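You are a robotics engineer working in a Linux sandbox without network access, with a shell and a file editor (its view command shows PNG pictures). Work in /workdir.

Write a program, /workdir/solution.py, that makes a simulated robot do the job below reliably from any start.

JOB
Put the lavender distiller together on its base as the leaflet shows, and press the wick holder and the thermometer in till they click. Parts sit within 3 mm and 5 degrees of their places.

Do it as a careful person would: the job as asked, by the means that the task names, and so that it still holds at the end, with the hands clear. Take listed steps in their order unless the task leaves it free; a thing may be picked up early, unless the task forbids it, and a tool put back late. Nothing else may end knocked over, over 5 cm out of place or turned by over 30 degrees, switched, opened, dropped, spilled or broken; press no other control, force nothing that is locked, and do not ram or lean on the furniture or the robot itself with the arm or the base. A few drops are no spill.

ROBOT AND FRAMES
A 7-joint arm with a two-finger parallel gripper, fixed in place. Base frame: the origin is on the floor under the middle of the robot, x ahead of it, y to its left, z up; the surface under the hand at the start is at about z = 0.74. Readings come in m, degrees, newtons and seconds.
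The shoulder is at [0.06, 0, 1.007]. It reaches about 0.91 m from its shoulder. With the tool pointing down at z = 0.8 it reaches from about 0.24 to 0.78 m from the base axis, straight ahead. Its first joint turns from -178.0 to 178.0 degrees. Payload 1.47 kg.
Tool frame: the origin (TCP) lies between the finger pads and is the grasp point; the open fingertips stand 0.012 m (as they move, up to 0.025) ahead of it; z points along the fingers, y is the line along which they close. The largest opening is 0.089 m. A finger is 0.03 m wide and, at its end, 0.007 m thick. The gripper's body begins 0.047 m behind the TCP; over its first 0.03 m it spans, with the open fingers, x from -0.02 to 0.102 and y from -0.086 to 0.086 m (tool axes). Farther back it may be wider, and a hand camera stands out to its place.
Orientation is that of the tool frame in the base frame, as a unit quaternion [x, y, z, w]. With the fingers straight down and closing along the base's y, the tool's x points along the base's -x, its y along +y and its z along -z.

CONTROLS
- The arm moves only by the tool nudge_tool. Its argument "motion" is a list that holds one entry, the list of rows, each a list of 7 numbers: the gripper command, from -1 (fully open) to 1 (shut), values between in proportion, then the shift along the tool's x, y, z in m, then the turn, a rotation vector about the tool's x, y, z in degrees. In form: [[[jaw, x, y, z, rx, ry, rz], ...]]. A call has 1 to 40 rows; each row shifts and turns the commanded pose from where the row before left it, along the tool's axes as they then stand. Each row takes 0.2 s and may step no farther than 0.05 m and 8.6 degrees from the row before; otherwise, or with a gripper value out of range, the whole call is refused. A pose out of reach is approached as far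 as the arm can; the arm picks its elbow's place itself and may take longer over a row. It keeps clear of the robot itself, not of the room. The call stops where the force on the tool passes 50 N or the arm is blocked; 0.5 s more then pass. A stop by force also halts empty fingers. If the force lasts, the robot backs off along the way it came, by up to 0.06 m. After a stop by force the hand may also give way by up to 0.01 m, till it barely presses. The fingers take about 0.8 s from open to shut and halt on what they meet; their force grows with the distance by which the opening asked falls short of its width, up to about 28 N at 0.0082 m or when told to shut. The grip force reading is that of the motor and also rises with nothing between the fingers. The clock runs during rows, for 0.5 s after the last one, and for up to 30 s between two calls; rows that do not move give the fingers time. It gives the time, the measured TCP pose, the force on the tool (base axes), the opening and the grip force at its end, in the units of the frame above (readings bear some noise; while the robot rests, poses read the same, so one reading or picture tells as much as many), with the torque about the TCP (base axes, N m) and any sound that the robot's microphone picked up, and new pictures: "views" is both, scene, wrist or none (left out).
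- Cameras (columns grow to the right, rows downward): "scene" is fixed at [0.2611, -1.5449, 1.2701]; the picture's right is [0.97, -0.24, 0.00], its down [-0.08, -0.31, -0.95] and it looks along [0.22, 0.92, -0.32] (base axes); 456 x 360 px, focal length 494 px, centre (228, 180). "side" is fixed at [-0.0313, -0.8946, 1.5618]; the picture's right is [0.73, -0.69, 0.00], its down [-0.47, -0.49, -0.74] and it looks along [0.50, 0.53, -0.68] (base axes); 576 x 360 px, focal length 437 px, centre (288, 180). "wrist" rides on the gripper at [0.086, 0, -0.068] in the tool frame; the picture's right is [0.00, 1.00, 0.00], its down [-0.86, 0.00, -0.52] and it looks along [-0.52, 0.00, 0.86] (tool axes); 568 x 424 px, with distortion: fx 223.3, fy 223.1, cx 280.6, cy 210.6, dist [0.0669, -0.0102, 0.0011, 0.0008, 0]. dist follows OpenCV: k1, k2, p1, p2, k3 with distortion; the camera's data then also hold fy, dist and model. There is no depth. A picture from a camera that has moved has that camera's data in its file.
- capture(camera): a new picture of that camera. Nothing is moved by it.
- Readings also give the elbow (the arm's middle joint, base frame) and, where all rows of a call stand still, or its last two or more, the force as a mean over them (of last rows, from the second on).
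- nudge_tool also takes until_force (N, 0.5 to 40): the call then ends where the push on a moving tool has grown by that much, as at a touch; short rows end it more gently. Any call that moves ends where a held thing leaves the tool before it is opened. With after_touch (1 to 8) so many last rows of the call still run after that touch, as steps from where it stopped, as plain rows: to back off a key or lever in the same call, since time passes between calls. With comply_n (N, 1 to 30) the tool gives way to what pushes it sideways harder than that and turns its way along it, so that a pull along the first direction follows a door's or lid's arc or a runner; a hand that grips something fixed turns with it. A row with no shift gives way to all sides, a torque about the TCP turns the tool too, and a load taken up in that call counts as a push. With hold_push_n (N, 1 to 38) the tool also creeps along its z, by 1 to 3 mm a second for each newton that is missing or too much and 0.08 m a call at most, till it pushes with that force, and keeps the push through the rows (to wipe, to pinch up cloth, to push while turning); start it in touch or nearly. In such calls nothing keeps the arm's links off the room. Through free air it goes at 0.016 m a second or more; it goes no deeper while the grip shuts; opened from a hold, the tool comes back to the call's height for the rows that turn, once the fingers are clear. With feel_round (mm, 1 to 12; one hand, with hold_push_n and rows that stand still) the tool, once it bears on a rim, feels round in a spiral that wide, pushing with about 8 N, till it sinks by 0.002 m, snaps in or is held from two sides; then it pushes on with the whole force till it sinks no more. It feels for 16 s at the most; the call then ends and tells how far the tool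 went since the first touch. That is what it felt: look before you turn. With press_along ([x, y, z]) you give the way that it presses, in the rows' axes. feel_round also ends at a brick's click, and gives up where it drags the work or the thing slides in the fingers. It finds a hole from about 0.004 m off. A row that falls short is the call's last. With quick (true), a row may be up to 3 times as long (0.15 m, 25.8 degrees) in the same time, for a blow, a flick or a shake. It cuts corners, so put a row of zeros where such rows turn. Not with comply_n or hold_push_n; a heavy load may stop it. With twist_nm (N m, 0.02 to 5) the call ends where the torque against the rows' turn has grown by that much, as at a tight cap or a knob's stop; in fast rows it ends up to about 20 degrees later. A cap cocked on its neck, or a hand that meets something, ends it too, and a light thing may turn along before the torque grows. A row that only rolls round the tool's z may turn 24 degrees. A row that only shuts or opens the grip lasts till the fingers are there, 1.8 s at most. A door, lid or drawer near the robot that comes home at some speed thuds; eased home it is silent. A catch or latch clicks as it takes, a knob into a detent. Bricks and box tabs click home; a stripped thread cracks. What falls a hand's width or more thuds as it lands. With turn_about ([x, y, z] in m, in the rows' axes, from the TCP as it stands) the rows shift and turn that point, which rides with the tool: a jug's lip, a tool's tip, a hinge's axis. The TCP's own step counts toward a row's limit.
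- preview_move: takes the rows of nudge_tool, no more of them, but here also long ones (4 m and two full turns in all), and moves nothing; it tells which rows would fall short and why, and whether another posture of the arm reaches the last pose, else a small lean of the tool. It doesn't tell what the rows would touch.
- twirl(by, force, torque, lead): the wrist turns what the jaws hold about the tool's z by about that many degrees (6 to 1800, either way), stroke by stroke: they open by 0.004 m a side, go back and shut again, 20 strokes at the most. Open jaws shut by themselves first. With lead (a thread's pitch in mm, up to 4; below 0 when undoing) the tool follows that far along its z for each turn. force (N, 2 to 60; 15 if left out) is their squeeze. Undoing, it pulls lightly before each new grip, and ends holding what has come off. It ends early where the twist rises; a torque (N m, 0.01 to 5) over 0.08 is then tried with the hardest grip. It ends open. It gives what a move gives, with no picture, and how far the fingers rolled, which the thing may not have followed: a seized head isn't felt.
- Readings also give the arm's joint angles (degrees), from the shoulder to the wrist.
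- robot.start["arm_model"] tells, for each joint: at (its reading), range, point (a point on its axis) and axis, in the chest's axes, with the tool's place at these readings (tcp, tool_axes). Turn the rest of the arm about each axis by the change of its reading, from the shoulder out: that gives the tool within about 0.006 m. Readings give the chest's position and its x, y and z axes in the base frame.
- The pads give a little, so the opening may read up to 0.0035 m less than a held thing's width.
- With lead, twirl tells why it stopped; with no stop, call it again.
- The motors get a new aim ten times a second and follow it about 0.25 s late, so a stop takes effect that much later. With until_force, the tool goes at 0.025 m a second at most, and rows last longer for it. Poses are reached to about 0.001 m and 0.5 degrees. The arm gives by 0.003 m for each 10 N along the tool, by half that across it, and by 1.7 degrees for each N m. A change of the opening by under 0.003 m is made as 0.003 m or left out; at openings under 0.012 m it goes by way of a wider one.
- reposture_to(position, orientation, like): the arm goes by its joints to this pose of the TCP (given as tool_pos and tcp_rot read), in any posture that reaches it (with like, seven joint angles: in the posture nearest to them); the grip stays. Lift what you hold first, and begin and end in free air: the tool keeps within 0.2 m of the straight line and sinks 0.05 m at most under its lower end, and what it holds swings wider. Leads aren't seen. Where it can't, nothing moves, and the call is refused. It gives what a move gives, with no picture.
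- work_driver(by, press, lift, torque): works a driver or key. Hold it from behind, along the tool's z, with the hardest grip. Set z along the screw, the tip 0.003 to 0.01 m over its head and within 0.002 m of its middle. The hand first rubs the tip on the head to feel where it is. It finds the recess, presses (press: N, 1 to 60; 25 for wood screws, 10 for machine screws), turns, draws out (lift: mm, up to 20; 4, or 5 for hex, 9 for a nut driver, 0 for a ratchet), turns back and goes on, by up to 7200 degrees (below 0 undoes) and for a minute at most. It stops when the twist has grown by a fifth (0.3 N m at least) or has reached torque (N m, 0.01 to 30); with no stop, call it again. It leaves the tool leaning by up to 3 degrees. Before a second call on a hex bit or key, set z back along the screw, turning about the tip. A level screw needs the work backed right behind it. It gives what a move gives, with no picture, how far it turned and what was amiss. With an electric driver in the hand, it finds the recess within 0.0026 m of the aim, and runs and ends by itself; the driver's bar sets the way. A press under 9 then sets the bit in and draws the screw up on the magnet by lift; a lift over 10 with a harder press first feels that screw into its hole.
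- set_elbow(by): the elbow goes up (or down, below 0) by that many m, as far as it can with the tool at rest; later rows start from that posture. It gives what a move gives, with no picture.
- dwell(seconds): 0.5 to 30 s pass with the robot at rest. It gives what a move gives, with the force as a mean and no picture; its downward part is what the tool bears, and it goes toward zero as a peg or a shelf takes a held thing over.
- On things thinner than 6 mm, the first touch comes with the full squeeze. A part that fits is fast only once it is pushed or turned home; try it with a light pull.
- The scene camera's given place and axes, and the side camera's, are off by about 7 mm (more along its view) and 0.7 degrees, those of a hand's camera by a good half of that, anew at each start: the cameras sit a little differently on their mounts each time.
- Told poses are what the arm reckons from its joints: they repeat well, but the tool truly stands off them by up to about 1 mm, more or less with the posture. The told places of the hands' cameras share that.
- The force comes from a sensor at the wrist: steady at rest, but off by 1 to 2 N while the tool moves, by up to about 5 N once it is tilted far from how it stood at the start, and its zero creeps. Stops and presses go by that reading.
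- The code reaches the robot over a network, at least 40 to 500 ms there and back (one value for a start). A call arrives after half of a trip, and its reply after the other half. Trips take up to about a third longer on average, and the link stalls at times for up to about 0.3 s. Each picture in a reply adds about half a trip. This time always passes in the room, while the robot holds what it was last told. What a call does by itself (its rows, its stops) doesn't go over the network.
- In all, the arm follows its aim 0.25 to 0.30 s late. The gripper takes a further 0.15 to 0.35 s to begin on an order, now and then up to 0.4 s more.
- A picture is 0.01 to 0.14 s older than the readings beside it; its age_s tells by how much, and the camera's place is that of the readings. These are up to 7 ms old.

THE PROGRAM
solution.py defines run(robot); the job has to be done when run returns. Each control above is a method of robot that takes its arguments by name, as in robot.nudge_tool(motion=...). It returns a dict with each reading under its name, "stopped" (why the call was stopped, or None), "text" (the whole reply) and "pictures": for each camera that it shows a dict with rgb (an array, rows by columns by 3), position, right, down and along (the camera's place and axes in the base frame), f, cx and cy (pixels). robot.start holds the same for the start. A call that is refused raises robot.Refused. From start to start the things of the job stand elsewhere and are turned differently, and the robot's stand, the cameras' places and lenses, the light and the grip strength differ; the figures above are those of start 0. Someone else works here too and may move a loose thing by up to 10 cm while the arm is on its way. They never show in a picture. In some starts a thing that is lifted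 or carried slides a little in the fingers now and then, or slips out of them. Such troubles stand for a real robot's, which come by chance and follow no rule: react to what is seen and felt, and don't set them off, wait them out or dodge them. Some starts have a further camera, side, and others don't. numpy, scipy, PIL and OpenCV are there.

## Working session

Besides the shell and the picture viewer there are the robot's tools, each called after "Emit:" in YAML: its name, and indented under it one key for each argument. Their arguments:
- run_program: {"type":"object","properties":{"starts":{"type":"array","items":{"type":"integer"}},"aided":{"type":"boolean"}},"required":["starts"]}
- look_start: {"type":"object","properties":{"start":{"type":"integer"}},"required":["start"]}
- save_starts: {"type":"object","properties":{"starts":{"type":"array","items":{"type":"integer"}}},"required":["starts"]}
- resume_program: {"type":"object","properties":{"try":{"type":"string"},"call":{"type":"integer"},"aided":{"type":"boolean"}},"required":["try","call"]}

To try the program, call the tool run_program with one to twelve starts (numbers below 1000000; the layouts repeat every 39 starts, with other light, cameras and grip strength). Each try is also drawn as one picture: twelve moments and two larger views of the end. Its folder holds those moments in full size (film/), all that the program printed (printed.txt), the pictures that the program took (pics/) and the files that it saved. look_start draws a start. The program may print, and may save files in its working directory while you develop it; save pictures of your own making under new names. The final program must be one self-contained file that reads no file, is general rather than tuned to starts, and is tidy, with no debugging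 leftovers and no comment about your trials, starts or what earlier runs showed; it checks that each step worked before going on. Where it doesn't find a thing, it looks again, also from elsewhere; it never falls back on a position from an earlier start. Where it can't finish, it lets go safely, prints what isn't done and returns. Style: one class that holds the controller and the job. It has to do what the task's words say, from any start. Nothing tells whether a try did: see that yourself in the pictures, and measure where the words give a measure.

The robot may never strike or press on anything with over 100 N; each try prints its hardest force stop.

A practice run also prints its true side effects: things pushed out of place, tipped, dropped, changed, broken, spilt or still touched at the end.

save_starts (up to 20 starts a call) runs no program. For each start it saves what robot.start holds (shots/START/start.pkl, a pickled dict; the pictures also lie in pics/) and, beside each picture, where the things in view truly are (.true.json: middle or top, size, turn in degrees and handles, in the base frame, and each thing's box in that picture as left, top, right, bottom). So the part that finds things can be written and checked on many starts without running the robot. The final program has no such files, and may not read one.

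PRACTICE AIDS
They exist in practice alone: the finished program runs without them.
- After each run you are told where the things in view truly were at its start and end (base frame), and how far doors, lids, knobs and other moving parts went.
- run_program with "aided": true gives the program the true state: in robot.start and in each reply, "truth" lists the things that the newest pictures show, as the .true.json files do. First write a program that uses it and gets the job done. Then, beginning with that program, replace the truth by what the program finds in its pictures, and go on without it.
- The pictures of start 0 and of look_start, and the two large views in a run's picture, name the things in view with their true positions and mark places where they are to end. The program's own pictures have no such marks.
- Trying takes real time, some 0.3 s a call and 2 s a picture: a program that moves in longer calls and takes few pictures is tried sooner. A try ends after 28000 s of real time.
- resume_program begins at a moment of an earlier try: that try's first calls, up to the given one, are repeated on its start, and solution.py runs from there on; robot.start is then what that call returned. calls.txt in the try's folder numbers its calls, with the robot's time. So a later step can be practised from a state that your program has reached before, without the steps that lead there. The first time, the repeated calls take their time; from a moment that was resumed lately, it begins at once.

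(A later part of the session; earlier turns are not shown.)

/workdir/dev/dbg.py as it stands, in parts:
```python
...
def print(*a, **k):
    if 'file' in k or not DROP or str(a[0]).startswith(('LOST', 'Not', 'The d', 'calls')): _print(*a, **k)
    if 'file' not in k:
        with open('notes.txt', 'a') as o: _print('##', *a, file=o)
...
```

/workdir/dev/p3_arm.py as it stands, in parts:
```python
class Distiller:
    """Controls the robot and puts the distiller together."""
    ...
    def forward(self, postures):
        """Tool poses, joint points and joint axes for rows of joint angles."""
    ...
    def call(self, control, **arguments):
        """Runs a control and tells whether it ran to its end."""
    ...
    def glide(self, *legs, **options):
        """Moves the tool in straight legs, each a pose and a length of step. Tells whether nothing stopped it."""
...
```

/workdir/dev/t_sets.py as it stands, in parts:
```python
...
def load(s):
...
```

```bash
cd /workdir/dev; sed -n '/plan stand/,/plan sieve/p' ../runs/027_start13/notes.txt | cut -c1-200; tail -25 ../runs/027_start13/trace.txt | cut -c1-220
```

```text
197 plan stand True cost 1.1 lean 0 [-34.  39.   0.  60.   0.  81. -63.]
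201 refine stand moved [-1.1 -0.3  0.3] [-0.1  0.3 -0.2] q 0.75 e 2.6 vs truth [-1.2 -0.8 -0.4]
203 refine stand moved [0.6 0.3 0.4] [ 0.1 -0.   0.4] q 0.76 e 2.5 vs truth [-0.6 -0.5 -0.1]
205 width stand 15.9 of 15.9
## the stand slipped out of the fingers
216 found stand 30260 e 3.1 q 0.71 at [ 645.9 -440.9] tilt 179 vs truth [ 0.1  0.1 -1.9] tilt 180
225 inspect burner e 1.1 q 0.00 [0. 0. 0.] False
225 inspect flask e 0.6 q 0.80 [-0.2  0.4 -0. ] True
225 inspect wick holder e -0.2 q 0.00 [0. 0. 0.] False
225 inspect funnel e 2.5 q 0.73 [-0.5 -0.2 -0.1] True
225 inspect pot e 2.8 q 0.79 [-0.2  1.  -0.1] True
231 identify stand 1.02 tilt 179 off 0;
231 refine stand moved [ 0.   0.  -0.7] [-0.   0.1  0. ] q 0.66 e 3.2 vs truth [ 0.2 -0.1 -4.1]
231 plan stand False cost 3.2 lean 44 [-53.  47.   0.  66.  49.  67.  79.]
235 refine stand moved [0.2 0.6 1. ] [ 0.  -0.4 -0.2] q 0.70 e 3.0 vs truth [ 0.7  0.6 -3.1]
237 refine stand moved [-0.2 -0.1  0.7] [0.  0.1 0. ] q 0.73 e 3.1 vs truth [ 0.4  0.5 -2.4]
239 width stand 6.7 of 6.0
241 load stand moved [-0.5 -0.4 -0.1] q 0.85 alt [-0.5 -0.4 -0.5] [0.4 0.4 0.4] q 0.85  vs truth [0.5 0.1 1.2] tilt 179.8/180.0
## the arm was stopped: reposture_to was refused: it found no way there; nothing moved
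248 load stand moved [ 0.4 -0.3  0.2] q 0.60 alt [-0.6 -0.2  3.7] [0.  2.9 0.2] q 0.80 SLID vs truth [ 0.3 -0.4 -1.4] tilt 179.7/177.0
250 sink stand [ 0.8 -0.3  1.1] [0.3, 0.3, 0.3] [-0.09, 0.04, 0.0]
267 found stand 25711 e 3.1 q 0.70 at [ 647.5 -440.6] tilt 179 vs truth [-0.4 -0.5 -1.9] tilt 180
275 identify stand 1.00 tilt 179 off 0;
275 swung stand [-0.  -0.  -2.7] [ 0.1 -0.   0. ] q 0.64 -> 0.63
275 refine stand moved [ 0.  -0.  -0.6] [ 0.   0.1 -0. ] q 0.64 e 3.2 vs truth [-0.4 -0.4 -3.9]
275 plan stand False cost 3.2 lean 45 [-53.  47.   0.  66.  49.  67.  79.]
279 refine stand moved [0.1 0.1 0.9] [-0.1 -0.4 -0.1] q 0.69 e 3.1 vs truth [ 0.2 -0.4 -3. ]
281 refine stand moved [-0.2  0.2  0.5] [-0.1  0.1  0. ] q 0.72 e 3.1 vs truth [-0.1 -0.4 -2.5]
283 width stand 6.7 of 6.0
285 load stand moved [-0.6 -0.2 -0.2] q 0.83 alt [-0.6 -0.2 -0.6] [-0.   0.4  0.2] q 0.84  vs truth [ 1.4 -0.1  1.4] tilt 179.6/180.0
## the arm was stopped: reposture_to was refused: it found no way there; nothing moved
293 load stand moved [0.1 0.  0.4] q 0.52 alt [-0.7  0.3  4.8] [-0.2  3.4 -0.1] q 0.65 SLID vs truth [-0.  -0.6 -3.6] tilt 179.7/175.0
295 sink stand [ 0.3 -0.1  0.9] [0.8, -0.2, 0.5] [0.01, -0.02, 0.01]
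312 found stand 25152 e 3.1 q 0.70 at [ 648.2 -440.2] tilt 179 vs truth [ 0.2 -0.2 -2. ] tilt 180
320 identify stand 1.01 tilt 179 off 0;
320 swung stand [-0.  -0.  -2.6] [ 0.1 -0.   0. ] q 0.65 -> 0.64
320 refine stand moved [ 0.  -0.  -0.6] [0.  0.1 0. ] q 0.65 e 3.2 vs truth [ 0.4 -0.2 -4. ]
320 plan stand False cost 3.2 lean 44 [-53.  48.   0.  66.  49.  67.  79.]
324 refine stand moved [0.  0.4 0.9] [ 0.1 -0.4  0. ] q 0.70 e 3.0 vs truth [ 0.7  0.3 -3.1]
326 refine stand moved [ 0.1 -0.   0.6] [-0.1  0.   0. ] q 0.73 e 3.0 vs truth [ 0.8  0.2 -2.4]
328 width stand 6.7 of 6.0
330 load stand moved [-0.6 -0.5 -0.4] q 0.84 alt [-0.6 -0.4 -0.9] [0.2 0.4 0.4] q 0.85  vs truth [ 1.6 -0.2  1.6] tilt 179.8/180.0
## the arm was stopped: reposture_to was refused: it found no way there; nothing moved
338 load stand moved [0.1 0.1 0.7] q 0.66 alt [-0.8  0.5  3.8] [-0.1  2.8 -0.3] q 0.84 SLID vs truth [ 1.2 -0.1 -0.6] tilt 179.5/177.0
340 sink stand [0.5 0.2 1.4] [0.8, -0.8, -0.1] [0.03, 0.04, 0.06]
357 found stand 24513 e 3.1 q 0.71 at [ 649.4 -439.7] tilt 179 vs truth [-0.5  0.4 -1.8] tilt 180
365 identify stand 1.02 tilt 179 off 0;
365 refine stand moved [ 0.  -0.  -0.7] [0.  0.1 0. ] q 0.66 e 3.2 vs truth [-0.4  0.4 -3.9]
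365 plan stand False cost 3.2 lean 45 [ -53.   48.    0.   66.   49.   67. -100.]
370 refine stand moved [-0.2 -0.4 -0.1] [-0.2 -0.3  0.4] q 0.76 e 3.1 vs truth [-0.4 -0.2 -4. ]
372 refine stand moved [ 0.3 -0.1 -0.1] [0.  0.2 0.1] q 0.66 e 2.9 vs truth [-0.4 -0.3 -4. ]
374 width stand 6.7 of 6.0
## the stand slipped out of the fingers
383 swung stand [ 0.9 -0.5 -2.4] [1.  0.8 0.7] q 0.51 -> 0.51
383 found stand 19053 e 2.7 q 0.51 at [ 607.1 -469.9] tilt 177 vs truth [ 1.2 -2.1 -2. ] tilt 180
391 identify stand 0.80 tilt 177 off 2;
391 swung stand [-0.  -0.3 -2.9] [ 0.4 -0.   0. ] q 0.50 -> 0.49
391 refine stand moved [-0.  -0.1 -0.6] [ 0.1  0.  -0. ] q 0.50 e 2.6 vs truth [ 0.9 -2.4 -3.9]
391 plan stand False cost 3.2 lean 42 [-27.  37.   0.  84. -51.  55.  96.]
395 refine stand moved [-0.  -0.4 -0.1] [ 0.3 -0.1 -0.4] q 0.44 e 2.5 vs truth [ 1.  -2.6 -4. ]
397 refine stand moved [-0.9 -0.4  0.1] [ 0.1 -0.4  0.6] q 0.48 e 2.5 vs truth [ 0.5 -2.9 -3.9]
399 width stand 6.7 of 6.0
401 load stand moved [0.4 0.4 0.1] q 0.34 alt [ 1.9 -4.4 -1.3] [ 1.9 -0.4 -3.5] q 0.46 SLID vs truth [-0.6  1.5  5.3] tilt 176.5/179.0
401 swung stand [-6.2  1.3 -0.3] [-0.8 -2.9 -2.8] q 0.46 -> 0.43
401 swung stand [-7.   0.4 -0.7] [-0.1 -3.6 -2.9] q 0.46 -> 0.44
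406 load stand moved [-0.3 -0.3 -0.1] q 0.45 alt [-1.8 -0.6 -0.2] [-1.2  0.6  0.5] q 0.49 SLID vs truth [ 1.1 -1.7  4.3] tilt 77.0/80.0
406 swung stand [-0.7  1.  -1.8] [0.2 1.1 0.5] q 0.49 -> 0.49
406 swung stand [ 0.1 -4.4  0.4] [-1.5 -0.4 -1.9] q 0.49 -> 0.46
408 sink stand [0.2 0.4 0.3] [0.4, 1.5, 3.2] [-0.15, -0.31, 0.24]
422 found stand 17263 e 2.5 q 0.88 at [428.6 308.8] tilt 75 vs truth [-1.3  0.2  1.1] tilt 76
430 identify stand 1.17 tilt 75 off 86;
430 refine stand moved [ 0. -0.  0.] [0. 0. 0.] q 0.86 e 2.7 vs truth [-1.3 -0.   1.2]
430 plan stand True cost 1.1 lean 35 [ 65. -11.   0. 141. -48.  46. -80.]
434 refine stand moved [-0.3  0.1 -0.4] [-0.1  0.3 -0.1] q 0.80 e 3.1 vs truth [-1.5  0.2  1.1]
436 refine stand moved [ 0.  -0.3 -0.6] [-0.2  0.3 -0. ] q 0.67 e 3.2 vs truth [-1.4 -0.   0.7]
438 width stand 19.6 of 20.3
440 load stand moved [ 0.  -0.4 -0.4] q 0.67 alt [-0.  -0.5 -0.6] [ 0.1 -0.4  0.1] q 0.69  vs truth [ 1.3  0.6 -0.9] tilt 75.4/76.0
445 load stand moved [0.2 0.2 1. ] q 0.23 alt [4.6 1.9 7.3] [-1.6  3.4 -0.8] q 0.51 SLID vs truth [-3.   1.  -7.6] tilt 0.7/7.0
445 swung stand [6.7 0.1 0.6] [ 0.3 -4.5 -1.5] q 0.51 -> 0.66
445 refine base moved [-0.1  0.1 -0.1] [-0.   0.1 -0.1] q 0.75 e 0.0 vs truth [0.5 0.  0. ]
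447 sink stand [0.9 1.  8.4] [1.0, -1.9, -0.4] [0.07, -0.04, 0.28]
449 load stand moved [0.3 0.3 0. ] q 0.76 alt [ 0.2  0.9 -0.4] [-1.1 -0.3  0.5] q 0.78  vs truth [ 1.  -0.4 -0.8] tilt 0.6/1.0
450 sink stand [ 0.1 -0.1  0.5] [-0.3, -1.7, -0.2] [0.13, 0.0, 0.16]
454 placed stand free [ 0.1 -0.8  0.9] tilt 0.4 q 0.79 true [74.9  0.  16.2] tilt 0.0 seen [75.3 -0.1 16. ]
454 refine stand moved [-0.1 -1.   0.5] [-0.   0.2 -0.2] q 0.76 e 2.9 vs truth [ 0.  -0.3  0.3]
454 plan sieve True cost 1.2 lean 15 [ 10.   5.   0. 119.  -2.  71.  -5.]
620 nudge_tool t=1369.9 real=1.5 p=[0.4174, 0.0923, 0.8948] w=0.0625 F=[0.6, -0.6, 0.1] q=[13.8, -27.7, 0.9, 166.0, 1.6, 16.7, -1.3]   
621 reposture_to t=1372.4 real=1.4 p=[0.475, 0.1089, 0.892] w=0.0625 F=[0.3, -0.4, 0.3] q=[16.9, -0.8, -0.1, 130.8, -5.9, 52.0, -64.3]   
622 nudge_tool t=1373.4 real=1.1 p=[0.4749, 0.1088, 0.8921] w=0.0625 F=[0.3, -0.6, 0.6] q=[16.9, -0.9, -0.1, 130.8, -5.9, 51.9, -64.2]   
623 reposture_to t=1376.0 real=1.5 p=[0.4739, 0.1082, 0.8917] w=0.0625 F=[0.2, -0.4, 0.5] q=[15.0, -1.0, -0.2, 130.9, -0.4, 52.0, 0.4]   
624 reposture_to t=1378.3 real=1.9 p=[0.4735, 0.1074, 0.8918] w=0.0625 F=[0.1, -0.6, 0.5] q=[12.9, -1.2, -0.4, 131.1, 5.9, 52.0, 64.4]   
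625 nudge_tool t=1379.3 real=1.2 p=[0.4729, 0.1078, 0.8918] w=0.0625 F=[0.2, -0.5, 0.5] q=[12.9, -1.2, -0.4, 131.2, 5.9, 52.0, 64.3]   
626 nudge_tool t=1382.1 real=1.5 p=[0.4729, 0.1077, 0.8918] w=0.0703 F=[0.3, -0.6, 0.4] q=[12.9, -1.2, -0.4, 131.2, 5.9, 52.0, 64.3]   
627 reposture_to t=1384.0 real=1.0 p=[0.5016, 0.0966, 0.9015] w=0.0703 F=[0.6, 0.7, 1.8] q=[4.4, 24.9, 0.0, 95.4, 14.6, 90.8, 23.2]   
628 nudge_tool t=1385.0 real=1.3 p=[0.502, 0.0965, 0.9014] w=0.0703 F=[0.3, 0.8, 2.0] q=[4.4, 25.0, -0.1, 95.3, 14.6, 90.8, 23.2]   
629 nudge_tool t=1389.3 real=2.5 p=[0.501, 0.0968, 0.8267] w=0.0703 F=[0.2, 0.9, 1.7] q=[4.8, 30.2, 0.1, 100.1, 14.9, 80.6, 21.0] 6  
630 nudge_tool t=1390.3 real=1.2 p=[0.5012, 0.0968, 0.8272] w=0.0703 F=[0.4, 0.8, 1.8] q=[4.8, 30.1, 0.1, 100.1, 14.9, 80.6, 21.0]   
631 nudge_tool t=1394.7 real=2.5 p=[0.5016, 0.097, 0.771] w=0.0703 F=[0.2, 0.7, 2.0] q=[4.8, 36.3, 0.3, 100.5, 15.3, 74.7, 19.5] 3.5  
632 nudge_tool t=1396.9 real=2.7 p=[0.5016, 0.097, 0.7709] w=0.0548 F=[0.3, 0.8, 2.0] q=[4.8, 36.3, 0.3, 100.5, 15.3, 74.7, 19.5]   
633 nudge_tool t=1399.9 real=4.2 p=[0.501, 0.0966, 0.9016] w=0.0548 F=[-0.1, 0.8, 0.4] q=[4.3, 24.8, 0.2, 95.5, 14.5, 90.8, 23.3]   
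634 nudge_tool t=1400.9 real=1.9 p=[0.5012, 0.0968, 0.9014] w=0.0548 F=[-0.1, 0.7, 0.9] q=[4.3, 24.8, 0.2, 95.5, 14.5, 90.7, 23.3]   
635 reposture_to t=1402.9 real=2.4 p=[0.5023, 0.0966, 0.9014] w=0.0548 F=[0.5, 0.6, 0.4] q=[4.2, 25.3, 0.2, 94.8, 14.6, 91.3, 23.3]   
636 nudge_tool t=1403.9 real=2.0 p=[0.5023, 0.0965, 0.9014] w=0.0548 F=[-0.1, 0.9, 0.7] q=[4.2, 25.3, 0.2, 94.8, 14.6, 91.3, 23.3]   
637 nudge_tool t=1410.2 real=7.8 p=[0.5013, 0.0967, 0.7783] w=0.0548 F=[0.1, 0.8, 0.5] q=[4.5, 35.8, 0.4, 100.0, 15.2, 76.1, 19.8] 5  
638 nudge_tool t=1412.8 real=3.3 p=[0.5019, 0.0968, 0.7708] w=0.0548 F=[-0.2, 0.4, 2.0] q=[4.5, 36.7, 0.5, 99.9, 15.2, 75.2, 19.6] 3.5 stopped in row 9: the force on the tool changed by as much as was asked; the commande
639 nudge_tool t=1414.6 real=1.5 p=[0.5019, 0.0968, 0.7708] w=0.0625 F=[0.0, 0.5, 2.0] q=[4.5, 36.7, 0.5, 99.9, 15.2, 75.2, 19.6]   
640 nudge_tool t=1417.6 real=2.1 p=[0.5015, 0.0969, 0.829] w=0.0625 F=[0.2, 0.5, 1.5] q=[4.3, 30.7, 0.4, 99.0, 14.8, 81.9, 21.2]   
641 nudge_tool t=1418.7 real=1.3 p=[0.5015, 0.097, 0.8288] w=0.0625 F=[0.3, 0.5, 1.2] q=[4.3, 30.8, 0.4, 99.0, 14.8, 81.9, 21.2]   
642 nudge_tool t=1421.4 real=1.6 p=[0.501, 0.0967, 0.8954] w=0.0625 F=[-0.2, 0.5, 1.9] q=[4.0, 25.5, 0.4, 95.6, 14.5, 90.3, 23.2]   
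643 nudge_tool t=1422.4 real=1.2 p=[0.5012, 0.0968, 0.8956] w=0.0625 F=[-0.2, 0.4, 2.0] q=[4.0, 25.5, 0.4, 95.4, 14.5, 90.5, 23.2]   
644 nudge_tool t=1424.0 real=0.8 p=[0.5012, 0.097, 0.9256] w=0.0625 F=[-0.1, 0.7, 1.8] q=[3.9, 23.8, 0.5, 93.0, 14.5, 94.5, 24.2]   
```

```bash
cd /workdir/dev; cat > t_ref.py <<'EOF'
import pickle,glob,sys,numpy as np
np.set_printoptions(precision=0,suppress=True,linewidth=200)
for d in sorted(glob.glob('../runs/02[2-9]_*')+glob.glob('../runs/03*')):
    try:
        if 'refused' not in open(d+'/notes.txt').read(): continue
        st,log=pickle.load(open(d+'/log.pkl','rb'))
    except FileNotFoundError: continue
    s=dict(st); n=0
    for name,kw,r in log:
        if isinstance(r,str):
            print(d[8:],n,name,r[:60],'\n    from',np.array(s['joint angles']),np.array(s['tool_pos'])*1e3,'w',s['gripper_width'],'\n    to  ',np.array(kw.get('like',[])),np.array(kw.get('position',[]))*1e3)
        else: s.update(r); n+=1
EOF
python3 t_ref.py
```

```text
022_start40 178 reposture_to it found no way there; nothing moved 
    from [  62.    0.    9.  134.   38.   16. -109.] [235. 512. 941.] w 0.0177 
    to   [ 81.   2.   0. 137.  77. -15. -62.] [276. 486. 948.]
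026_start129 475 reposture_to it found no way there; nothing moved 
    from [ 26.  12.   0. 105.  29.  28.  -7.] [ 640.  316. 1044.] w 0.0096 
    to   [ 49.  12.   0. 110.  74.  -2. -70.] [ 554.  451. 1059.]
027_start13 244 reposture_to it found no way there; nothing moved 
    from [  4.  10.   0. 106. -51.   9.  85.] [ 741.   82. 1112.] w 0.0067 
    to   [  33.   -7.    0.  127. -101.  -23.   87.] [ 396.  413. 1070.]
027_start13 288 reposture_to it found no way there; nothing moved 
    from [ -1.   6.   4. 123. -29.   5.  59.] [ 681.   58. 1020.] w 0.0067 
    to   [ 31. -14.   0. 153. -64. -27.  44.] [ 358.  366. 1010.]
027_start13 333 reposture_to it found no way there; nothing moved 
    from [  4.   8.   1. 126. -10.   4.  43.] [671.  70. 977.] w 0.0067 
    to   [ 36.  -7.   0. 160. -37. -35.  18.] [358. 366. 960.]
027_start13 556 reposture_to it found no way there; nothing moved 
    from [ -5.  10.   2. 112.  48.  39. -20.] [665.  47. 993.] w 0.0555 
    to   [ -9.  -3.   0. 132.  80. -18. -67.] [ 561. -227. 1028.]
027_start38 122 reposture_to it found no way there; nothing moved 
    from [ 67.  10.  -1. 127.  26.   7.  51.] [322. 537. 933.] w 0.0177 
    to   [ 38.   6.   0. 134.   2. -13.  -1.] [541. 365. 986.]
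```

```bash
cd /workdir/dev; cat > t_ref2.py <<'EOF'
import pickle,glob,sys,numpy as np
np.set_printoptions(precision=0,suppress=True,linewidth=200)
rows=[]
for d in sorted(glob.glob('../runs/02[2-9]_*')):
    try: st,log=pickle.load(open(d+'/log.pkl','rb'))
    except FileNotFoundError: continue
    s=dict(st); n=0
    for name,kw,r in log:
        if name=='reposture_to': rows.append((d[8:],n,np.array(s['joint angles']),np.array(kw['like']),None if isinstance(r,str) else np.array(r['joint angles'])))
        if not isinstance(r,str): s.update({k:v for k,v in r.items() if k!='pictures'}); n+=1
pickle.dump(rows,open('/tmp/rep.pkl','wb')); print(len(rows)); print(st['arm_model']['range'])
print(np.histogram([r[3][5] for r in rows],[-90,-30,-20,-10,-5,0,5,10,15,20,30,200]))
for r in rows:
    if r[3][5]<3: print(*r)
EOF
python3 t_ref2.py
```

```text
6109
[[-175.0, 175.0], [-116.0, 118.0], [-175.0, 175.0], [-3.0, 181.0], [-175.0, 175.0], [-95.0, 178.0], [-175.0, 175.0]]
(array([   1,   36,   53,   11,    7,    4,   12,   59,   86,  217, 5623]), array([-90, -30, -20, -10,  -5,   0,   5,  10,  15,  20,  30, 200]))
022_start20 33 [-14. -22.  -0. 159.  -0.   8.   0.] [-14. -12.   0. 162.  -1.  -5.   1.] [-14. -12.   1. 162.  -0.  -5.   0.]
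022_start21 33 [ 37.  15.  -1. 116.   1.  22. -53.] [ 36.  -2.   0. 149.  -1. -11.   1.] [ 46.  -2.  -8. 148.   5. -11.  -4.]
022_start21 34 [ 46.  -2.  -8. 148.   5. -11.  -4.] [ 36.   7.   0. 150.  -0. -21.   0.] [ 44.   7.  -8. 150.  -2. -21.   2.]
022_start23 35 [ -9.  17.   0. 108.   2.  36. -79.] [ -7.  -6.   0. 152.   1. -12.  -1.] [ -7.  -6.   0. 152.   3. -12.  -2.]
022_start23 36 [ -7.  -6.   0. 152.   3. -12.  -2.] [ -8.   4.   0. 154.   0. -22.  -0.] [ -7.   4.  -1. 153.   1. -22.  -0.]
022_start25 35 [ -2.  -3.  -2. 137.   2.  33. -80.] [ -2. -20.   0. 169.   1.  -4.  -1.] [ -2. -20.   0. 169.   2.  -3.  -2.]
022_start27 31 [ 44.  -0.  -2. 130.   1.  32. -79.] [ 43. -22.   0. 168.  -1. -10.   1.] [ 44. -22.   1. 168.   7. -10.  -5.]
022_start27 32 [ 44. -22.   1. 168.   7. -10.  -5.] [ 44.  -9.   0. 169.   1. -25.  -0.] [ 42. -10.   1. 169.   0. -25.  -0.]
022_start28 32 [-19.  18.  -1. 108.   2.  37. -79.] [-19.  -6.   0. 153.  -1. -12.   1.] [-15.  -6.  -2. 153.   6. -12.  -5.]
022_start28 33 [-15.  -6.  -2. 153.   6. -12.  -5.] [-19.   4.   0. 154.  -0. -22.   0.] [-13.   4.  -6. 154.  -1. -22.   1.]
022_start29 33 [ 49.  10.   1. 124.  -3.  20. -75.] [ 49.  -1.   0. 147.   1. -11.  -1.] [ 56.  -1.  -6. 147.   7. -11.  -6.]
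022_start29 34 [ 56.  -1.  -6. 147.   7. -11.  -6.] [ 48.   7.   0. 148.   0. -21.  -0.] [ 53.   8.  -5. 148.  -2. -21.   2.]
022_start40 32 [ 49.  14.   0. 118.  -3.  22. -75.] [ 48.   3.   0. 142.   2. -10.  -2.] [ 48.   3.   2. 142.  11. -10.  -9.]
022_start40 33 [ 48.   3.   2. 142.  11. -10.  -9.] [ 48.  11.   0. 143.   1. -19.  -0.] [ 43.  11.   6. 143.   6. -19.  -6.]
022_start40 178 [  62.    0.    9.  134.   38.   16. -109.] [ 81.   2.   0. 137.  77. -15. -62.] None
022_start40 198 [ 61.   2.   8. 135.  17.  19. -89.] [ 76.   7.   0. 145.  35. -20. -22.] [ 75.   7.   0. 145.  33. -20. -20.]
023_start26 29 [ 31.  22.   1. 106.  -4.  26. -74.] [ 30.  10.   0. 133.  -1.  -8.   1.] [ 30.  10.   0. 133.  -1.  -8.   0.]
023_start26 30 [ 30.  10.   0. 133.  -1.  -8.   0.] [ 30.  17.   0. 134.  -0. -16.   0.] [ 30.  17.  -0. 134.  -0. -16.   0.]
023_start26 524 [ 59.  22.   0. 108.  20.  23.  21.] [ 64.  12.   0. 131.  34. -19. -25.] [ 63.  12.   1. 131.  35. -19. -25.]
023_start26 525 [ 63.  12.   1. 131.  35. -19. -25.] [ 61.  19.   0. 134.  20. -26. -11.] [ 62.  19.  -1. 134.  20. -27. -11.]
023_start26 533 [ 60.  18.   1. 134.  18. -24. -11.] [ 60.  18.   0. 133.  17. -23. -10.] [ 60.  18.   0. 133.  19. -24. -12.]
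023_start26 543 [ 58.  21.   3. 133.  16. -26. -10.] [ 59.  18.   0. 134.  11. -24.  -6.] [ 55.  18.   4. 134.  13. -24. -10.]
023_start26 551 [ 60.  18.  -0. 134.  12. -23.  -7.] [ 59.  17.   0. 134.  11. -23.  -6.] [ 59.  18.   0. 134.  11. -23.  -6.]
023_start26 561 [ 58.  20.   1. 134.  12. -26.  -6.] [ 55.  18.   0. 135.  -2. -26.   1.] [ 55.  18.   0. 135.  -2. -26.   1.]
023_start26 569 [ 55.  18.   1. 135.   1. -26.  -1.] [ 56.  18.   0. 134.   1. -25.  -0.] [ 55.  18.   1. 135.   1. -26.  -1.]
023_start28 32 [-19.  18.  -0. 108.   2.  37. -79.] [-19.  -6.   0. 153.  -1. -12.   1.] [-17.  -6.  -1. 153.   2. -12.  -2.]
023_start28 33 [-17.  -6.  -1. 153.   2. -12.  -2.] [-19.   4.   0. 154.  -0. -22.   0.] [-17.   4.  -2. 154.  -1. -22.   0.]
023_start30 36 [ -3.   9.  -2. 119.   3.  34. -80.] [ -4. -13.   0. 160.  -0. -12.   0.] [ -1. -13.  -2. 160.   4. -12.  -4.]
023_start30 37 [ -1. -13.  -2. 160.   4. -12.  -4.] [ -4.  -2.   0. 161.  -0. -24.   0.] [  2.  -2.  -6. 161.   0. -24.  -0.]
023_start31 33 [  6.  -0.  -3. 131.   2.  31. -79.] [  4. -23.   0. 168.   0. -10.  -0.] [  3. -23.  -1. 168.  -3. -10.   2.]
023_start31 34 [  3. -23.  -1. 168.  -3. -10.   2.] [  4.  -9.   0. 169.  -0. -25.   0.] [  1. -10.   2. 169.  -2. -24.   2.]
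023_start32 34 [-20.   8.  -2. 121.   3.  33. -80.] [-20. -14.   0. 161.   1. -12.  -1.] [-17. -14.  -1. 160.  11. -12.  -9.]
023_start32 35 [-17. -14.  -1. 160.  11. -12.  -9.] [-21.  -3.   0. 162.   0. -24.  -0.] [-12.  -3.  -8. 162.   2. -24.  -1.]
023_start33 32 [ -3.  10.  -2. 118.   3.  34. -80.] [ -4. -12.   0. 159.   2. -12.  -1.] [ -1. -12.  -2. 159.   9. -12.  -7.]
023_start33 33 [ -1. -12.  -2. 159.   9. -12.  -7.] [ -5.  -1.   0. 160.   0. -24.  -0.] [  3.  -1.  -7. 160.   2. -24.  -1.]
023_start34 33 [-15.  -0.  -1. 134.   1.  34. -79.] [-15. -17.   0. 166.   0.  -4.  -0.] [-15. -17.   1. 166.   3.  -4.  -2.]
023_start36 28 [ 53.  16.  -1. 115.  -4.  22. -74.] [ 50.   5.   0. 140.  -2. -10.   2.] [ 48.   5.   3. 140.   3. -10.  -3.]
023_start36 29 [ 48.   5.   3. 140.   3. -10.  -3.] [ 51.  13.   0. 141.  -1. -18.   0.] [ 48.  13.   4. 141.   3. -18.  -3.]
023_start37 31 [ 38.   6.  -2. 123.   2.  33. -80.] [ 37. -16.   0. 163.  -1. -12.   1.] [ 42. -16.  -2. 162.  11. -12. -10.]
023_start37 32 [ 42. -16.  -2. 162.  11. -12. -10.] [ 37.  -4.   0. 164.  -0. -24.   0.] [ 37.  -4.   0. 164.   1. -25.  -1.]
024_start42 31 [ 41.  16.   2. 110.   0.  36. -78.] [ 44.  -8.   0. 154.  -2. -12.   1.] [ 46.  -8.  -2. 155.  -0. -12.   0.]
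024_start42 32 [ 46.  -8.  -2. 155.  -0. -12.   0.] [ 44.   2.   0. 155.  -1. -23.   0.] [ 47.   2.  -3. 156.  -2. -23.   1.]
024_start46 29 [ 45.  29.   3.  96.  -5.  29. -74.] [ 46.  15.   0. 126.   0.  -6.  -0.] [ 47.  15.   0. 126.   5.  -6.  -4.]
024_start46 30 [ 47.  15.   0. 126.   5.  -6.  -4.] [ 46.  22.   0. 127.   0. -13.  -0.] [ 45.  22.   2. 127.   5. -14.  -4.]
024_start51 29 [ 42.  20.   2. 109.  -4.  24. -74.] [ 42.   8.   0. 135.  -0.  -9.   0.] [ 40.   8.   4. 135.   7.  -8.  -6.]
024_start51 30 [ 40.   8.   4. 135.   7.  -8.  -6.] [ 42.  16.   0. 136.  -0. -17.   0.] [ 39.  16.   4. 136.   7. -17.  -6.]
024_start60 32 [ 36.  15.  -0. 116.  -0.  22. -51.] [ 35.  -2.   0. 148.  -3. -11.   2.] [ 45.  -2.  -8. 148.   5. -11.  -4.]
024_start60 33 [ 45.  -2.  -8. 148.   5. -11.  -4.] [ 36.   7.   0. 149.  -1. -21.   1.] [ 43.   7.  -8. 149.  -4. -21.   3.]
024_start64 35 [ -1.  -4.  -3. 137.   2.  33. -80.] [ -3. -20.   0. 169.   1.  -4.  -1.] [ -2. -20.  -0. 169.   2.  -4.  -2.]
024_start65 29 [ 30.  22.   1. 105.  -4.  25. -75.] [ 30.  10.   0. 133.  -1.  -8.   1.] [ 28.  10.   3. 133.   1.  -8.  -2.]
024_start65 30 [ 28.  10.   3. 133.   1.  -8.  -2.] [ 30.  17.   0. 133.  -1. -16.   0.] [ 28.  17.   3. 133.   1. -16.  -2.]
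024_start68 32 [ 50.  10.  -0. 124.  -4.  20. -74.] [ 48.  -1.   0. 147.   0. -11.  -0.] [ 56.  -1.  -6. 147.  10. -11.  -8.]
024_start68 33 [ 56.  -1.  -6. 147.  10. -11.  -8.] [ 48.   8.   0. 148.   0. -21.  -0.] [ 52.   8.  -4. 148.  -0. -20.   1.]
024_start70 35 [  6.  -1.  -4. 131.   2.  32. -79.] [  4. -23.   0. 168.   0. -10.  -0.] [  5. -23.  -0. 168.   5. -10.  -4.]
024_start70 36 [  5. -23.  -0. 168.   5. -10.  -4.] [  3. -10.   0. 170.  -1. -25.   0.] [  4. -10.  -0. 170.  -1. -24.   1.]
024_start71 31 [-20.   8.  -3. 120.   2.  34. -80.] [-21. -14.   0. 160.  -1. -12.   0.] [-18. -14.  -1. 160.   8. -12.  -7.]
024_start71 32 [-18. -14.  -1. 160.   8. -12.  -7.] [-21.  -3.   0. 162.  -0. -24.   0.] [-12.  -3.  -9. 162.   2. -24.  -2.]
024_start71 34 [-12.  -3.  -9. 162.   2. -24.  -2.] [-31.  14.  -6. 131.  -8.  -2.  17.] [-30.  14.  -6. 131.  -3.  -2.  12.]
026_start10 32 [  8.  19.  -0. 111.  -3.  24. -74.] [  6.   7.   0. 137.  -1.  -9.   1.] [  5.   7.   2. 137.   2.  -9.  -2.]
026_start10 33 [  5.   7.   2. 137.   2.  -9.  -2.] [  6.  14.   0. 138.  -0. -17.   0.] [  5.  14.   2. 138.   2. -17.  -2.]
026_start11 30 [ 32.  12.   1. 120.  -3.  21. -75.] [ 31.   1.   0. 144.   0. -11.  -0.] [ 32.   1.  -0. 144.   4. -11.  -3.]
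026_start11 31 [ 32.   1.  -0. 144.   4. -11.  -3.] [ 31.  10.   0. 145.   0. -20.  -0.] [ 30.  10.   1. 145.   1. -20.  -1.]
026_start11 192 [ 26.  16.   0. 121.  32.  12.  21.] [ 33.  21.   0. 124.  43. -17. -31.] [ 36.  21.  -3. 124.  41. -16. -28.]
026_start118 32 [ 48.  14.   0. 118.  -4.  22. -74.] [ 47.   2.   0. 143.  -1. -10.   1.] [ 44.   2.   5. 143.   7. -11.  -6.]
026_start118 33 [ 44.   2.   5. 143.   7. -11.  -6.] [ 47.  11.   0. 144.  -0. -19.   0.] [ 47.  11.   0. 144.   0. -19.  -0.]
026_start118 392 [ 47.  17.  -1. 103. -18.   5.  18.] [ 43.  21.   0. 105. -39.  -1.  38.] [ 44.  21.  -1. 105. -39.  -1.  38.]
026_start129 30 [ 43.  20.   2. 109.  -2.  24. -75.] [ 43.   8.   0. 135.   2.  -9.  -2.] [ 44.   8.  -1. 136.   2.  -9.  -1.]
026_start129 31 [ 44.   8.  -1. 136.   2.  -9.  -1.] [ 43.  16.   0. 136.   1. -17.  -1.] [ 42.  16.   1. 136.   1. -17.  -1.]
026_start129 475 [ 26.  12.   0. 105.  29.  28.  -7.] [ 49.  12.   0. 110.  74.  -2. -70.] None
026_start13 35 [-14.   6.  -4. 123.   2.  33. -80.] [-17. -16.   0. 163.  -2. -12.   1.] [-14. -16.  -1. 163.   8. -12.  -7.]
026_start13 36 [-14. -16.  -1. 163.   8. -12.  -7.] [-17.  -5.   0. 164.  -1. -24.   0.] [ -9.  -4.  -8. 164.  -0. -25.  -1.]
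026_start139 31 [-14.  19.   1. 106.   1.  37. -78.] [-12.  -5.   0. 152.  -1. -12.   1.] [ -9.  -5.  -1. 152.   8. -12.  -6.]
026_start139 32 [ -9.  -5.  -1. 152.   8. -12.  -6.] [-12.   4.   0. 153.  -0. -22.   0.] [ -8.   4.  -3. 152.  -1. -22.   1.]
026_start141 32 [ 39.  13.   1. 115.   1.  34. -78.] [ 40.  -9.   0. 156.  -0. -12.   0.] [ 44.  -9.  -2. 156.   3. -12.  -3.]
026_start141 33 [ 44.  -9.  -2. 156.   3. -12.  -3.] [ 41.   1.   0. 157.  -0. -23.   0.] [ 46.   1.  -6. 157.  -1. -23.   1.]
026_start5 31 [ 32.  18.   1. 108.   1.  36. -79.] [ 34.  -6.   0. 153.   0. -12.  -0.] [ 38.  -6.  -4. 153.  -0. -12.  -0.]
026_start5 32 [ 38.  -6.  -4. 153.  -0. -12.  -0.] [ 34.   4.   0. 154.   0. -22.  -0.] [ 38.   4.  -5. 154.  -2. -23.   2.]
026_start74 29 [ 29.  11.  -2. 118.   2.  33. -80.] [ 29. -12.   0. 159.  -1. -12.   0.] [ 31. -12.  -1. 159.   6. -12.  -5.]
026_start74 30 [ 31. -12.  -1. 159.   6. -12.  -5.] [ 29.  -1.   0. 160.  -0. -24.   0.] [ 34.  -1.  -5. 160.   1. -24.  -1.]
026_start9 32 [ 37.  14.   2. 117.  -0.  22. -51.] [ 39.  -3.   0. 149.   0. -11.  -0.] [ 45.  -2.  -4. 149.   8. -11.  -7.]
026_start9 33 [ 45.  -2.  -4. 149.   8. -11.  -7.] [ 39.   6.   0. 150.   0. -21.  -0.] [ 44.   6.  -5. 150.  -0. -21.   1.]
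026_start9 151 [ 83.  20.   5. 105.  -3.  44.   0.] [ 90.   3.   0. 136.  -0.   1.   0.] [ 83.   3.   7. 136.  -2.   1.   2.]
026_start9 152 [ 83.   3.   7. 136.  -2.   1.   2.] [ 90.  10.   0. 137.  -0.  -7.   0.] [ 89.  10.  -0. 137.  -9.  -8.   8.]
027_start118 32 [ 50.  14.  -2. 118.  -3.  21. -74.] [ 47.   3.   0. 142.  -1. -10.   1.] [ 44.   3.   3. 142.  -0. -10.   0.]
027_start118 33 [ 44.   3.   3. 142.  -0. -10.   0.] [ 47.  11.   0. 143.  -0. -19.   0.] [ 45.  11.   2. 143.   1. -19.  -1.]
027_start129 30 [ 42.  20.   2. 109.  -3.  24. -75.] [ 43.   8.   0. 135.   2.  -9.  -2.] [ 43.   8.   1. 135.   9.  -8.  -8.]
027_start129 31 [ 43.   8.   1. 135.   9.  -8.  -8.] [ 43.  16.   0. 136.   1. -17.  -1.] [ 39.  16.   6. 136.   8. -17.  -7.]
027_start13 35 [-14.   6.  -4. 124.   2.  33. -80.] [-17. -16.   0. 163.  -2. -12.   1.] [-14. -16.   0. 163.   8. -12.  -6.]
027_start13 36 [-14. -16.   0. 163.   8. -12.  -6.] [-17.  -5.   0. 164.  -1. -24.   0.] [-10.  -5.  -6. 164.   3. -24.  -3.]
027_start13 244 [  4.  10.   0. 106. -51.   9.  85.] [  33.   -7.    0.  127. -101.  -23.   87.] None
027_start13 288 [ -1.   6.   4. 123. -29.   5.  59.] [ 31. -14.   0. 153. -64. -27.  44.] None
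027_start13 333 [  4.   8.   1. 126. -10.   4.  43.] [ 36.  -7.   0. 160. -37. -35.  18.] None
027_start13 556 [ -5.  10.   2. 112.  48.  39. -20.] [ -9.  -3.   0. 132.  80. -18. -67.] None
027_start139 31 [-13.  19.   0. 106.   2.  37. -79.] [-12.  -5.   0. 152.  -1. -12.   1.] [ -4.  -5.  -6. 152.   7. -12.  -6.]
027_start139 32 [ -4.  -5.  -6. 152.   7. -12.  -6.] [-12.   4.   0. 153.  -0. -22.   0.] [ -4.   4.  -8. 153.  -2. -22.   2.]
027_start24 31 [ 40.  14.   1. 114.   2.  35. -79.] [ 41.  -9.   0. 156.   1. -12.  -1.] [ 42.  -9.  -0. 156.   5. -12.  -4.]
027_start24 32 [ 42.  -9.  -0. 156.   5. -12.  -4.] [ 41.   1.   0. 157.   0. -23.  -0.] [ 45.   1.  -4. 157.   0. -23.   0.]
027_start26 28 [ 31.  23.   1. 105.  -4.  25. -74.] [ 30.  10.   0. 133.  -1.  -8.   1.] [ 29.  10.   2. 133.   4.  -8.  -4.]
027_start26 29 [ 29.  10.   2. 133.   4.  -8.  -4.] [ 30.  17.   0. 133.  -0. -16.   0.] [ 28.  17.   3. 133.   4. -16.  -4.]
027_start35 32 [ 30.  11.  -2. 117.   3.  34. -80.] [ 29. -12.   0. 159.   1. -12.  -1.] [ 32. -12.  -1. 159.   7. -12.  -5.]
027_start35 33 [ 32. -12.  -1. 159.   7. -12.  -5.] [ 29.  -1.   0. 160.   0. -24.  -0.] [ 36.  -1.  -6. 160.   1. -24.  -1.]
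027_start35 36 [ 36.  -1.  -6. 160.   1. -24.  -0.] [ 43. -11.  -6. 157.  30. -13. -25.] [ 41. -11.  -5. 157.  29. -12. -24.]
027_start38 34 [ 42.  11.   2. 121.  -0.  21. -52.] [ 44.  -5.   0. 152.  -1. -12.   1.] [ 50.  -5.  -4. 152.   6. -12.  -5.]
027_start38 35 [ 50.  -5.  -4. 152.   6. -12.  -5.] [ 44.   4.   0. 153.  -0. -22.   0.] [ 49.   4.  -6. 153.  -2. -22.   2.]
027_start38 122 [ 67.  10.  -1. 127.  26.   7.  51.] [ 38.   6.   0. 134.   2. -13.  -1.] None
027_start60 32 [ 38.  15.  -3. 116.   1.  22. -52.] [ 36.  -2.   0. 148.  -3. -11.   2.] [ 41.  -2.  -5. 149.  -0. -12.   0.]
027_start60 33 [ 41.  -2.  -5. 149.  -0. -12.   0.] [ 36.   7.   0. 149.  -1. -21.   1.] [ 40.   7.  -5. 149.  -4. -21.   3.]
027_start7 29 [ 47.  28.   1.  96.  -3.  29. -75.] [ 46.  15.   0. 126.  -0.  -6.   0.] [ 48.  15.  -1. 126.   7.  -6.  -6.]
027_start7 30 [ 48.  15.  -1. 126.   7.  -6.  -6.] [ 46.  21.   0. 127.  -0. -13.   0.] [ 45.  22.   3. 127.   6. -13.  -6.]
```

```bash
cd /workdir/dev; python3 - <<'EOF'
import pickle,numpy as np
rows=[r for r in pickle.load(open('/tmp/rep.pkl','rb')) if r[4] is None]
cases=[(r[2].tolist(),r[3].round(2).tolist()) for r in rows]
src=''.join(open(f).read() for f in ('p1_geo.py','p2_job.py','p3_arm.py','p4_see.py','p5_find.py','p6_do.py'))
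src+=f'''
CASES={cases}
def run(robot):
    np.set_printoptions(precision=0,suppress=True,linewidth=200)
    D=Distiller(robot); D.note=lambda *a:None
    def go(q):
        T=D.forward(np.array(q)[None])[0][0]
        ok=D.call('reposture_to',position=T[:3,3].tolist(),like=list(map(float,q)),orientation=Rotation.from_matrix(T[:3,:3]).as_quat().tolist())
        if ok: D.aim=T
        return ok
    def reach(a):
        for q in np.linspace(D.posture,a,4)[1:]: 
            if not go(q): print('  (return refused)')
    for k,(a,b) in enumerate(CASES):
        a,b=np.array(a),np.array(b); a[3]-=8; b[3]-=8*0
        a,b=map(np.array,CASES[k])
        reach(a); print(k,'at',D.posture,'direct',go(b),D.posture)
        reach(a); print('   split',[go(q) for q in np.linspace(a,b,5)[1:]],D.posture)
        reach(a); Ts=D.forward(np.linspace(D.posture,b,6)[1:])[0]; t=D.state['time']
        ok=D.glide(*[(T,0.02) for T in Ts],until_force=12); print('   glide',ok,D.state['stopped'],D.posture,'want',b,'off',(D.tool-Ts[-1])[:3,3]*1e3,'t',round(D.state['time']-t))
        print('   then like',go(b),D.posture)
'''
open('../solution.py','w').write(src)
EOF
```

```text
(no output)
```

Emit:
run_program:
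  starts: [13]
  aided: true

```text
start 13: the program ran to its end; ended at 299 s after 128 calls; force stops 0; side effects: none; picture: runs/028_start13/film.png
truly, at the start (base frame, m): distiller base middle [0.584, -0.157, 0.776], turned 74.0 degrees; spirit burner middle [0.325, 0.067, 0.754], turned -47.0 degrees; oil flask middle [0.302, -0.282, 0.768], turned -8.0 degrees; small funnel middle [0.362, -0.312, 0.755], turned 106.0 degrees; cooler stand middle [0.617, -0.404, 0.791], turned -107.0 degrees; copper pot middle [0.604, 0.082, 0.782], turned -97.0 degrees; sieve plate middle [0.46, 0.06, 0.75], turned -137.0 degrees; copper column middle [0.353, 0.167, 0.776], turned -41.0 degrees; lavender basket middle [0.559, 0.2, 0.768], turned -163.0 degrees; onion helmet middle [0.651, 0.235, 0.775], turned -102.0 degrees; cooling bucket middle [0.451, -0.389, 0.779], turned -165.0 degrees; copper worm middle [0.336, -0.053, 0.797], turned -46.0 degrees; bucket lid middle [0.649, -0.562, 0.751], turned 123.0 degrees; swan neck middle [0.345, -0.515, 0.8], turned -90.0 degrees; wick holder middle [0.37, -0.388, 0.749], turned -46.0 degrees; thermometer middle [0.38, -0.24, 0.776], turned -90.0 degrees
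truly, at the end (base frame, m): distiller base middle [0.584, -0.157, 0.776], turned 74.0 degrees; spirit burner middle [0.325, 0.067, 0.754], turned -47.0 degrees; oil flask middle [0.302, -0.282, 0.768], turned -8.0 degrees; small funnel middle [0.362, -0.312, 0.755], turned 106.0 degrees; cooler stand middle [0.617, -0.404, 0.791], turned -107.0 degrees; copper pot middle [0.604, 0.082, 0.782], turned -97.0 degrees; sieve plate middle [0.46, 0.06, 0.75], turned -137.0 degrees; copper column middle [0.353, 0.167, 0.776], turned -41.0 degrees; lavender basket middle [0.559, 0.2, 0.768], turned -163.0 degrees; onion helmet middle [0.651, 0.235, 0.775], turned -102.0 degrees; cooling bucket middle [0.451, -0.389, 0.779], turned -165.0 degrees; copper worm middle [0.336, -0.053, 0.797], turned -46.0 degrees; bucket lid middle [0.649, -0.562, 0.751], turned 123.0 degrees; swan neck middle [0.345, -0.515, 0.8], turned -90.0 degrees; wick holder middle [0.37, -0.388, 0.749], turned -46.0 degrees; thermometer middle [0.38, -0.24, 0.776], turned -90.0 degrees
. -42.   0. 170.  29.  37. -64.] off [ 1.  0. -1.] t 8
   then like False [-52. -43. -11. 171.  17.  34. -56.]
1 at [  49.    0.   22.  134.   37.   16. -109.] direct True [ 64.   2.  17. 137.  76. -16. -62.]
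   split [True, True, True, True] [ 62.   2.  19. 136.  78. -16. -64.]
   glide True None [ 62.   2.  19. 137.  77. -16. -62.] want [ 81.   2.   0. 137.  77. -15. -62.] off [ 1. -0. -1.] t 5
   then like True [ 62.   2.  19. 136.  77. -16. -63.]
2 at [ 25.  12.   1. 105.  30.  28.  -8.] direct True [ 47.  12.   3. 110.  75.  -3. -71.]
   split [True, True, True, True] [ 47.  12.   2. 110.  72.  -2. -69.]
   glide True None [ 24.  12.  26. 114.  53.  -6. -54.] want [ 49.  12.   0. 110.  74.  -2. -70.] off [ 0. -0.  0.] t 8
   then like True [ 47.  12.   3. 110.  74.  -2. -70.]
3 at [  6.  10.  -2. 106. -50.   9.  85.] direct True [ 31.  -7.   2. 128. -99. -23.  84.]
   split [True, True, True, True] [ 32.  -7.   1. 128. -99. -23.  85.]
   glide True None [  23.   -7.   10.  127. -101.  -24.   88.] want [  33.   -7.    0.  127. -101.  -23.   87.] off [-0.  0.  1.] t 21
   then like True [  32.   -7.    1.  127. -103.  -22.   89.]
4 at [ -1.   6.   4. 123. -28.   5.  58.] direct True [ 31. -14.  -1. 153. -65. -27.  44.]
   split [True, True, True, True] [ 30. -14.   1. 154. -63. -27.  44.]
   glide True None [ 38. -15.  -7. 154. -61. -26.  40.] want [ 31. -14.   0. 153. -64. -27.  44.] off [-0.  0.  0.] t 19
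   then like True [ 31. -14.   0. 154. -62. -28.  43.]
5 at [  7.   8.  -1. 126.  -8.   4.  42.] direct True [ 35.  -6.   1. 160. -37. -35.  18.]
   split [True, True, True, True] [ 35.  -6.   1. 160. -38. -35.  18.]
   glide True None [ 33.  -6.   3. 160. -38. -35.  19.] want [ 36.  -6.   0. 160. -37. -35.  18.] off [0. 0. 0.] t 20
   then like True [ 32.  -7.   3. 160. -38. -35.  19.]
6 at [ -1.  10.  -2. 112.  48.  40. -21.] direct True [ -6.  -3.  -3. 133.  79. -18. -66.]
   split [True, True, True, True] [ -7.  -2.  -2. 132.  82. -18. -68.]
   glide True None [-67.  -8.  53. 140.  50. -12. -35.] want [ -9.  -3.   0. 132.  80. -18. -67.] off [-0. -0.  0.] t 14
   then like True [-14.  -2.   5. 132.  81. -18. -67.]
7 at [ 64.  10.   1. 127.  24.   7.  52.] direct True [ 40.   6.  -4. 134.  -1. -12.   2.]
   split [True, True, True, True] [ 39.   6.  -3. 134.  -1. -13.   2.]
   glide True None [ 42.   6.  -5. 134.  -0. -13.   1.] want [ 38.   6.   0. 134.   2. -13.  -1.] off [-1.  0. -0.] t 12
   then like True [ 42.   6.  -5. 134.  -1. -13.   1.]
```

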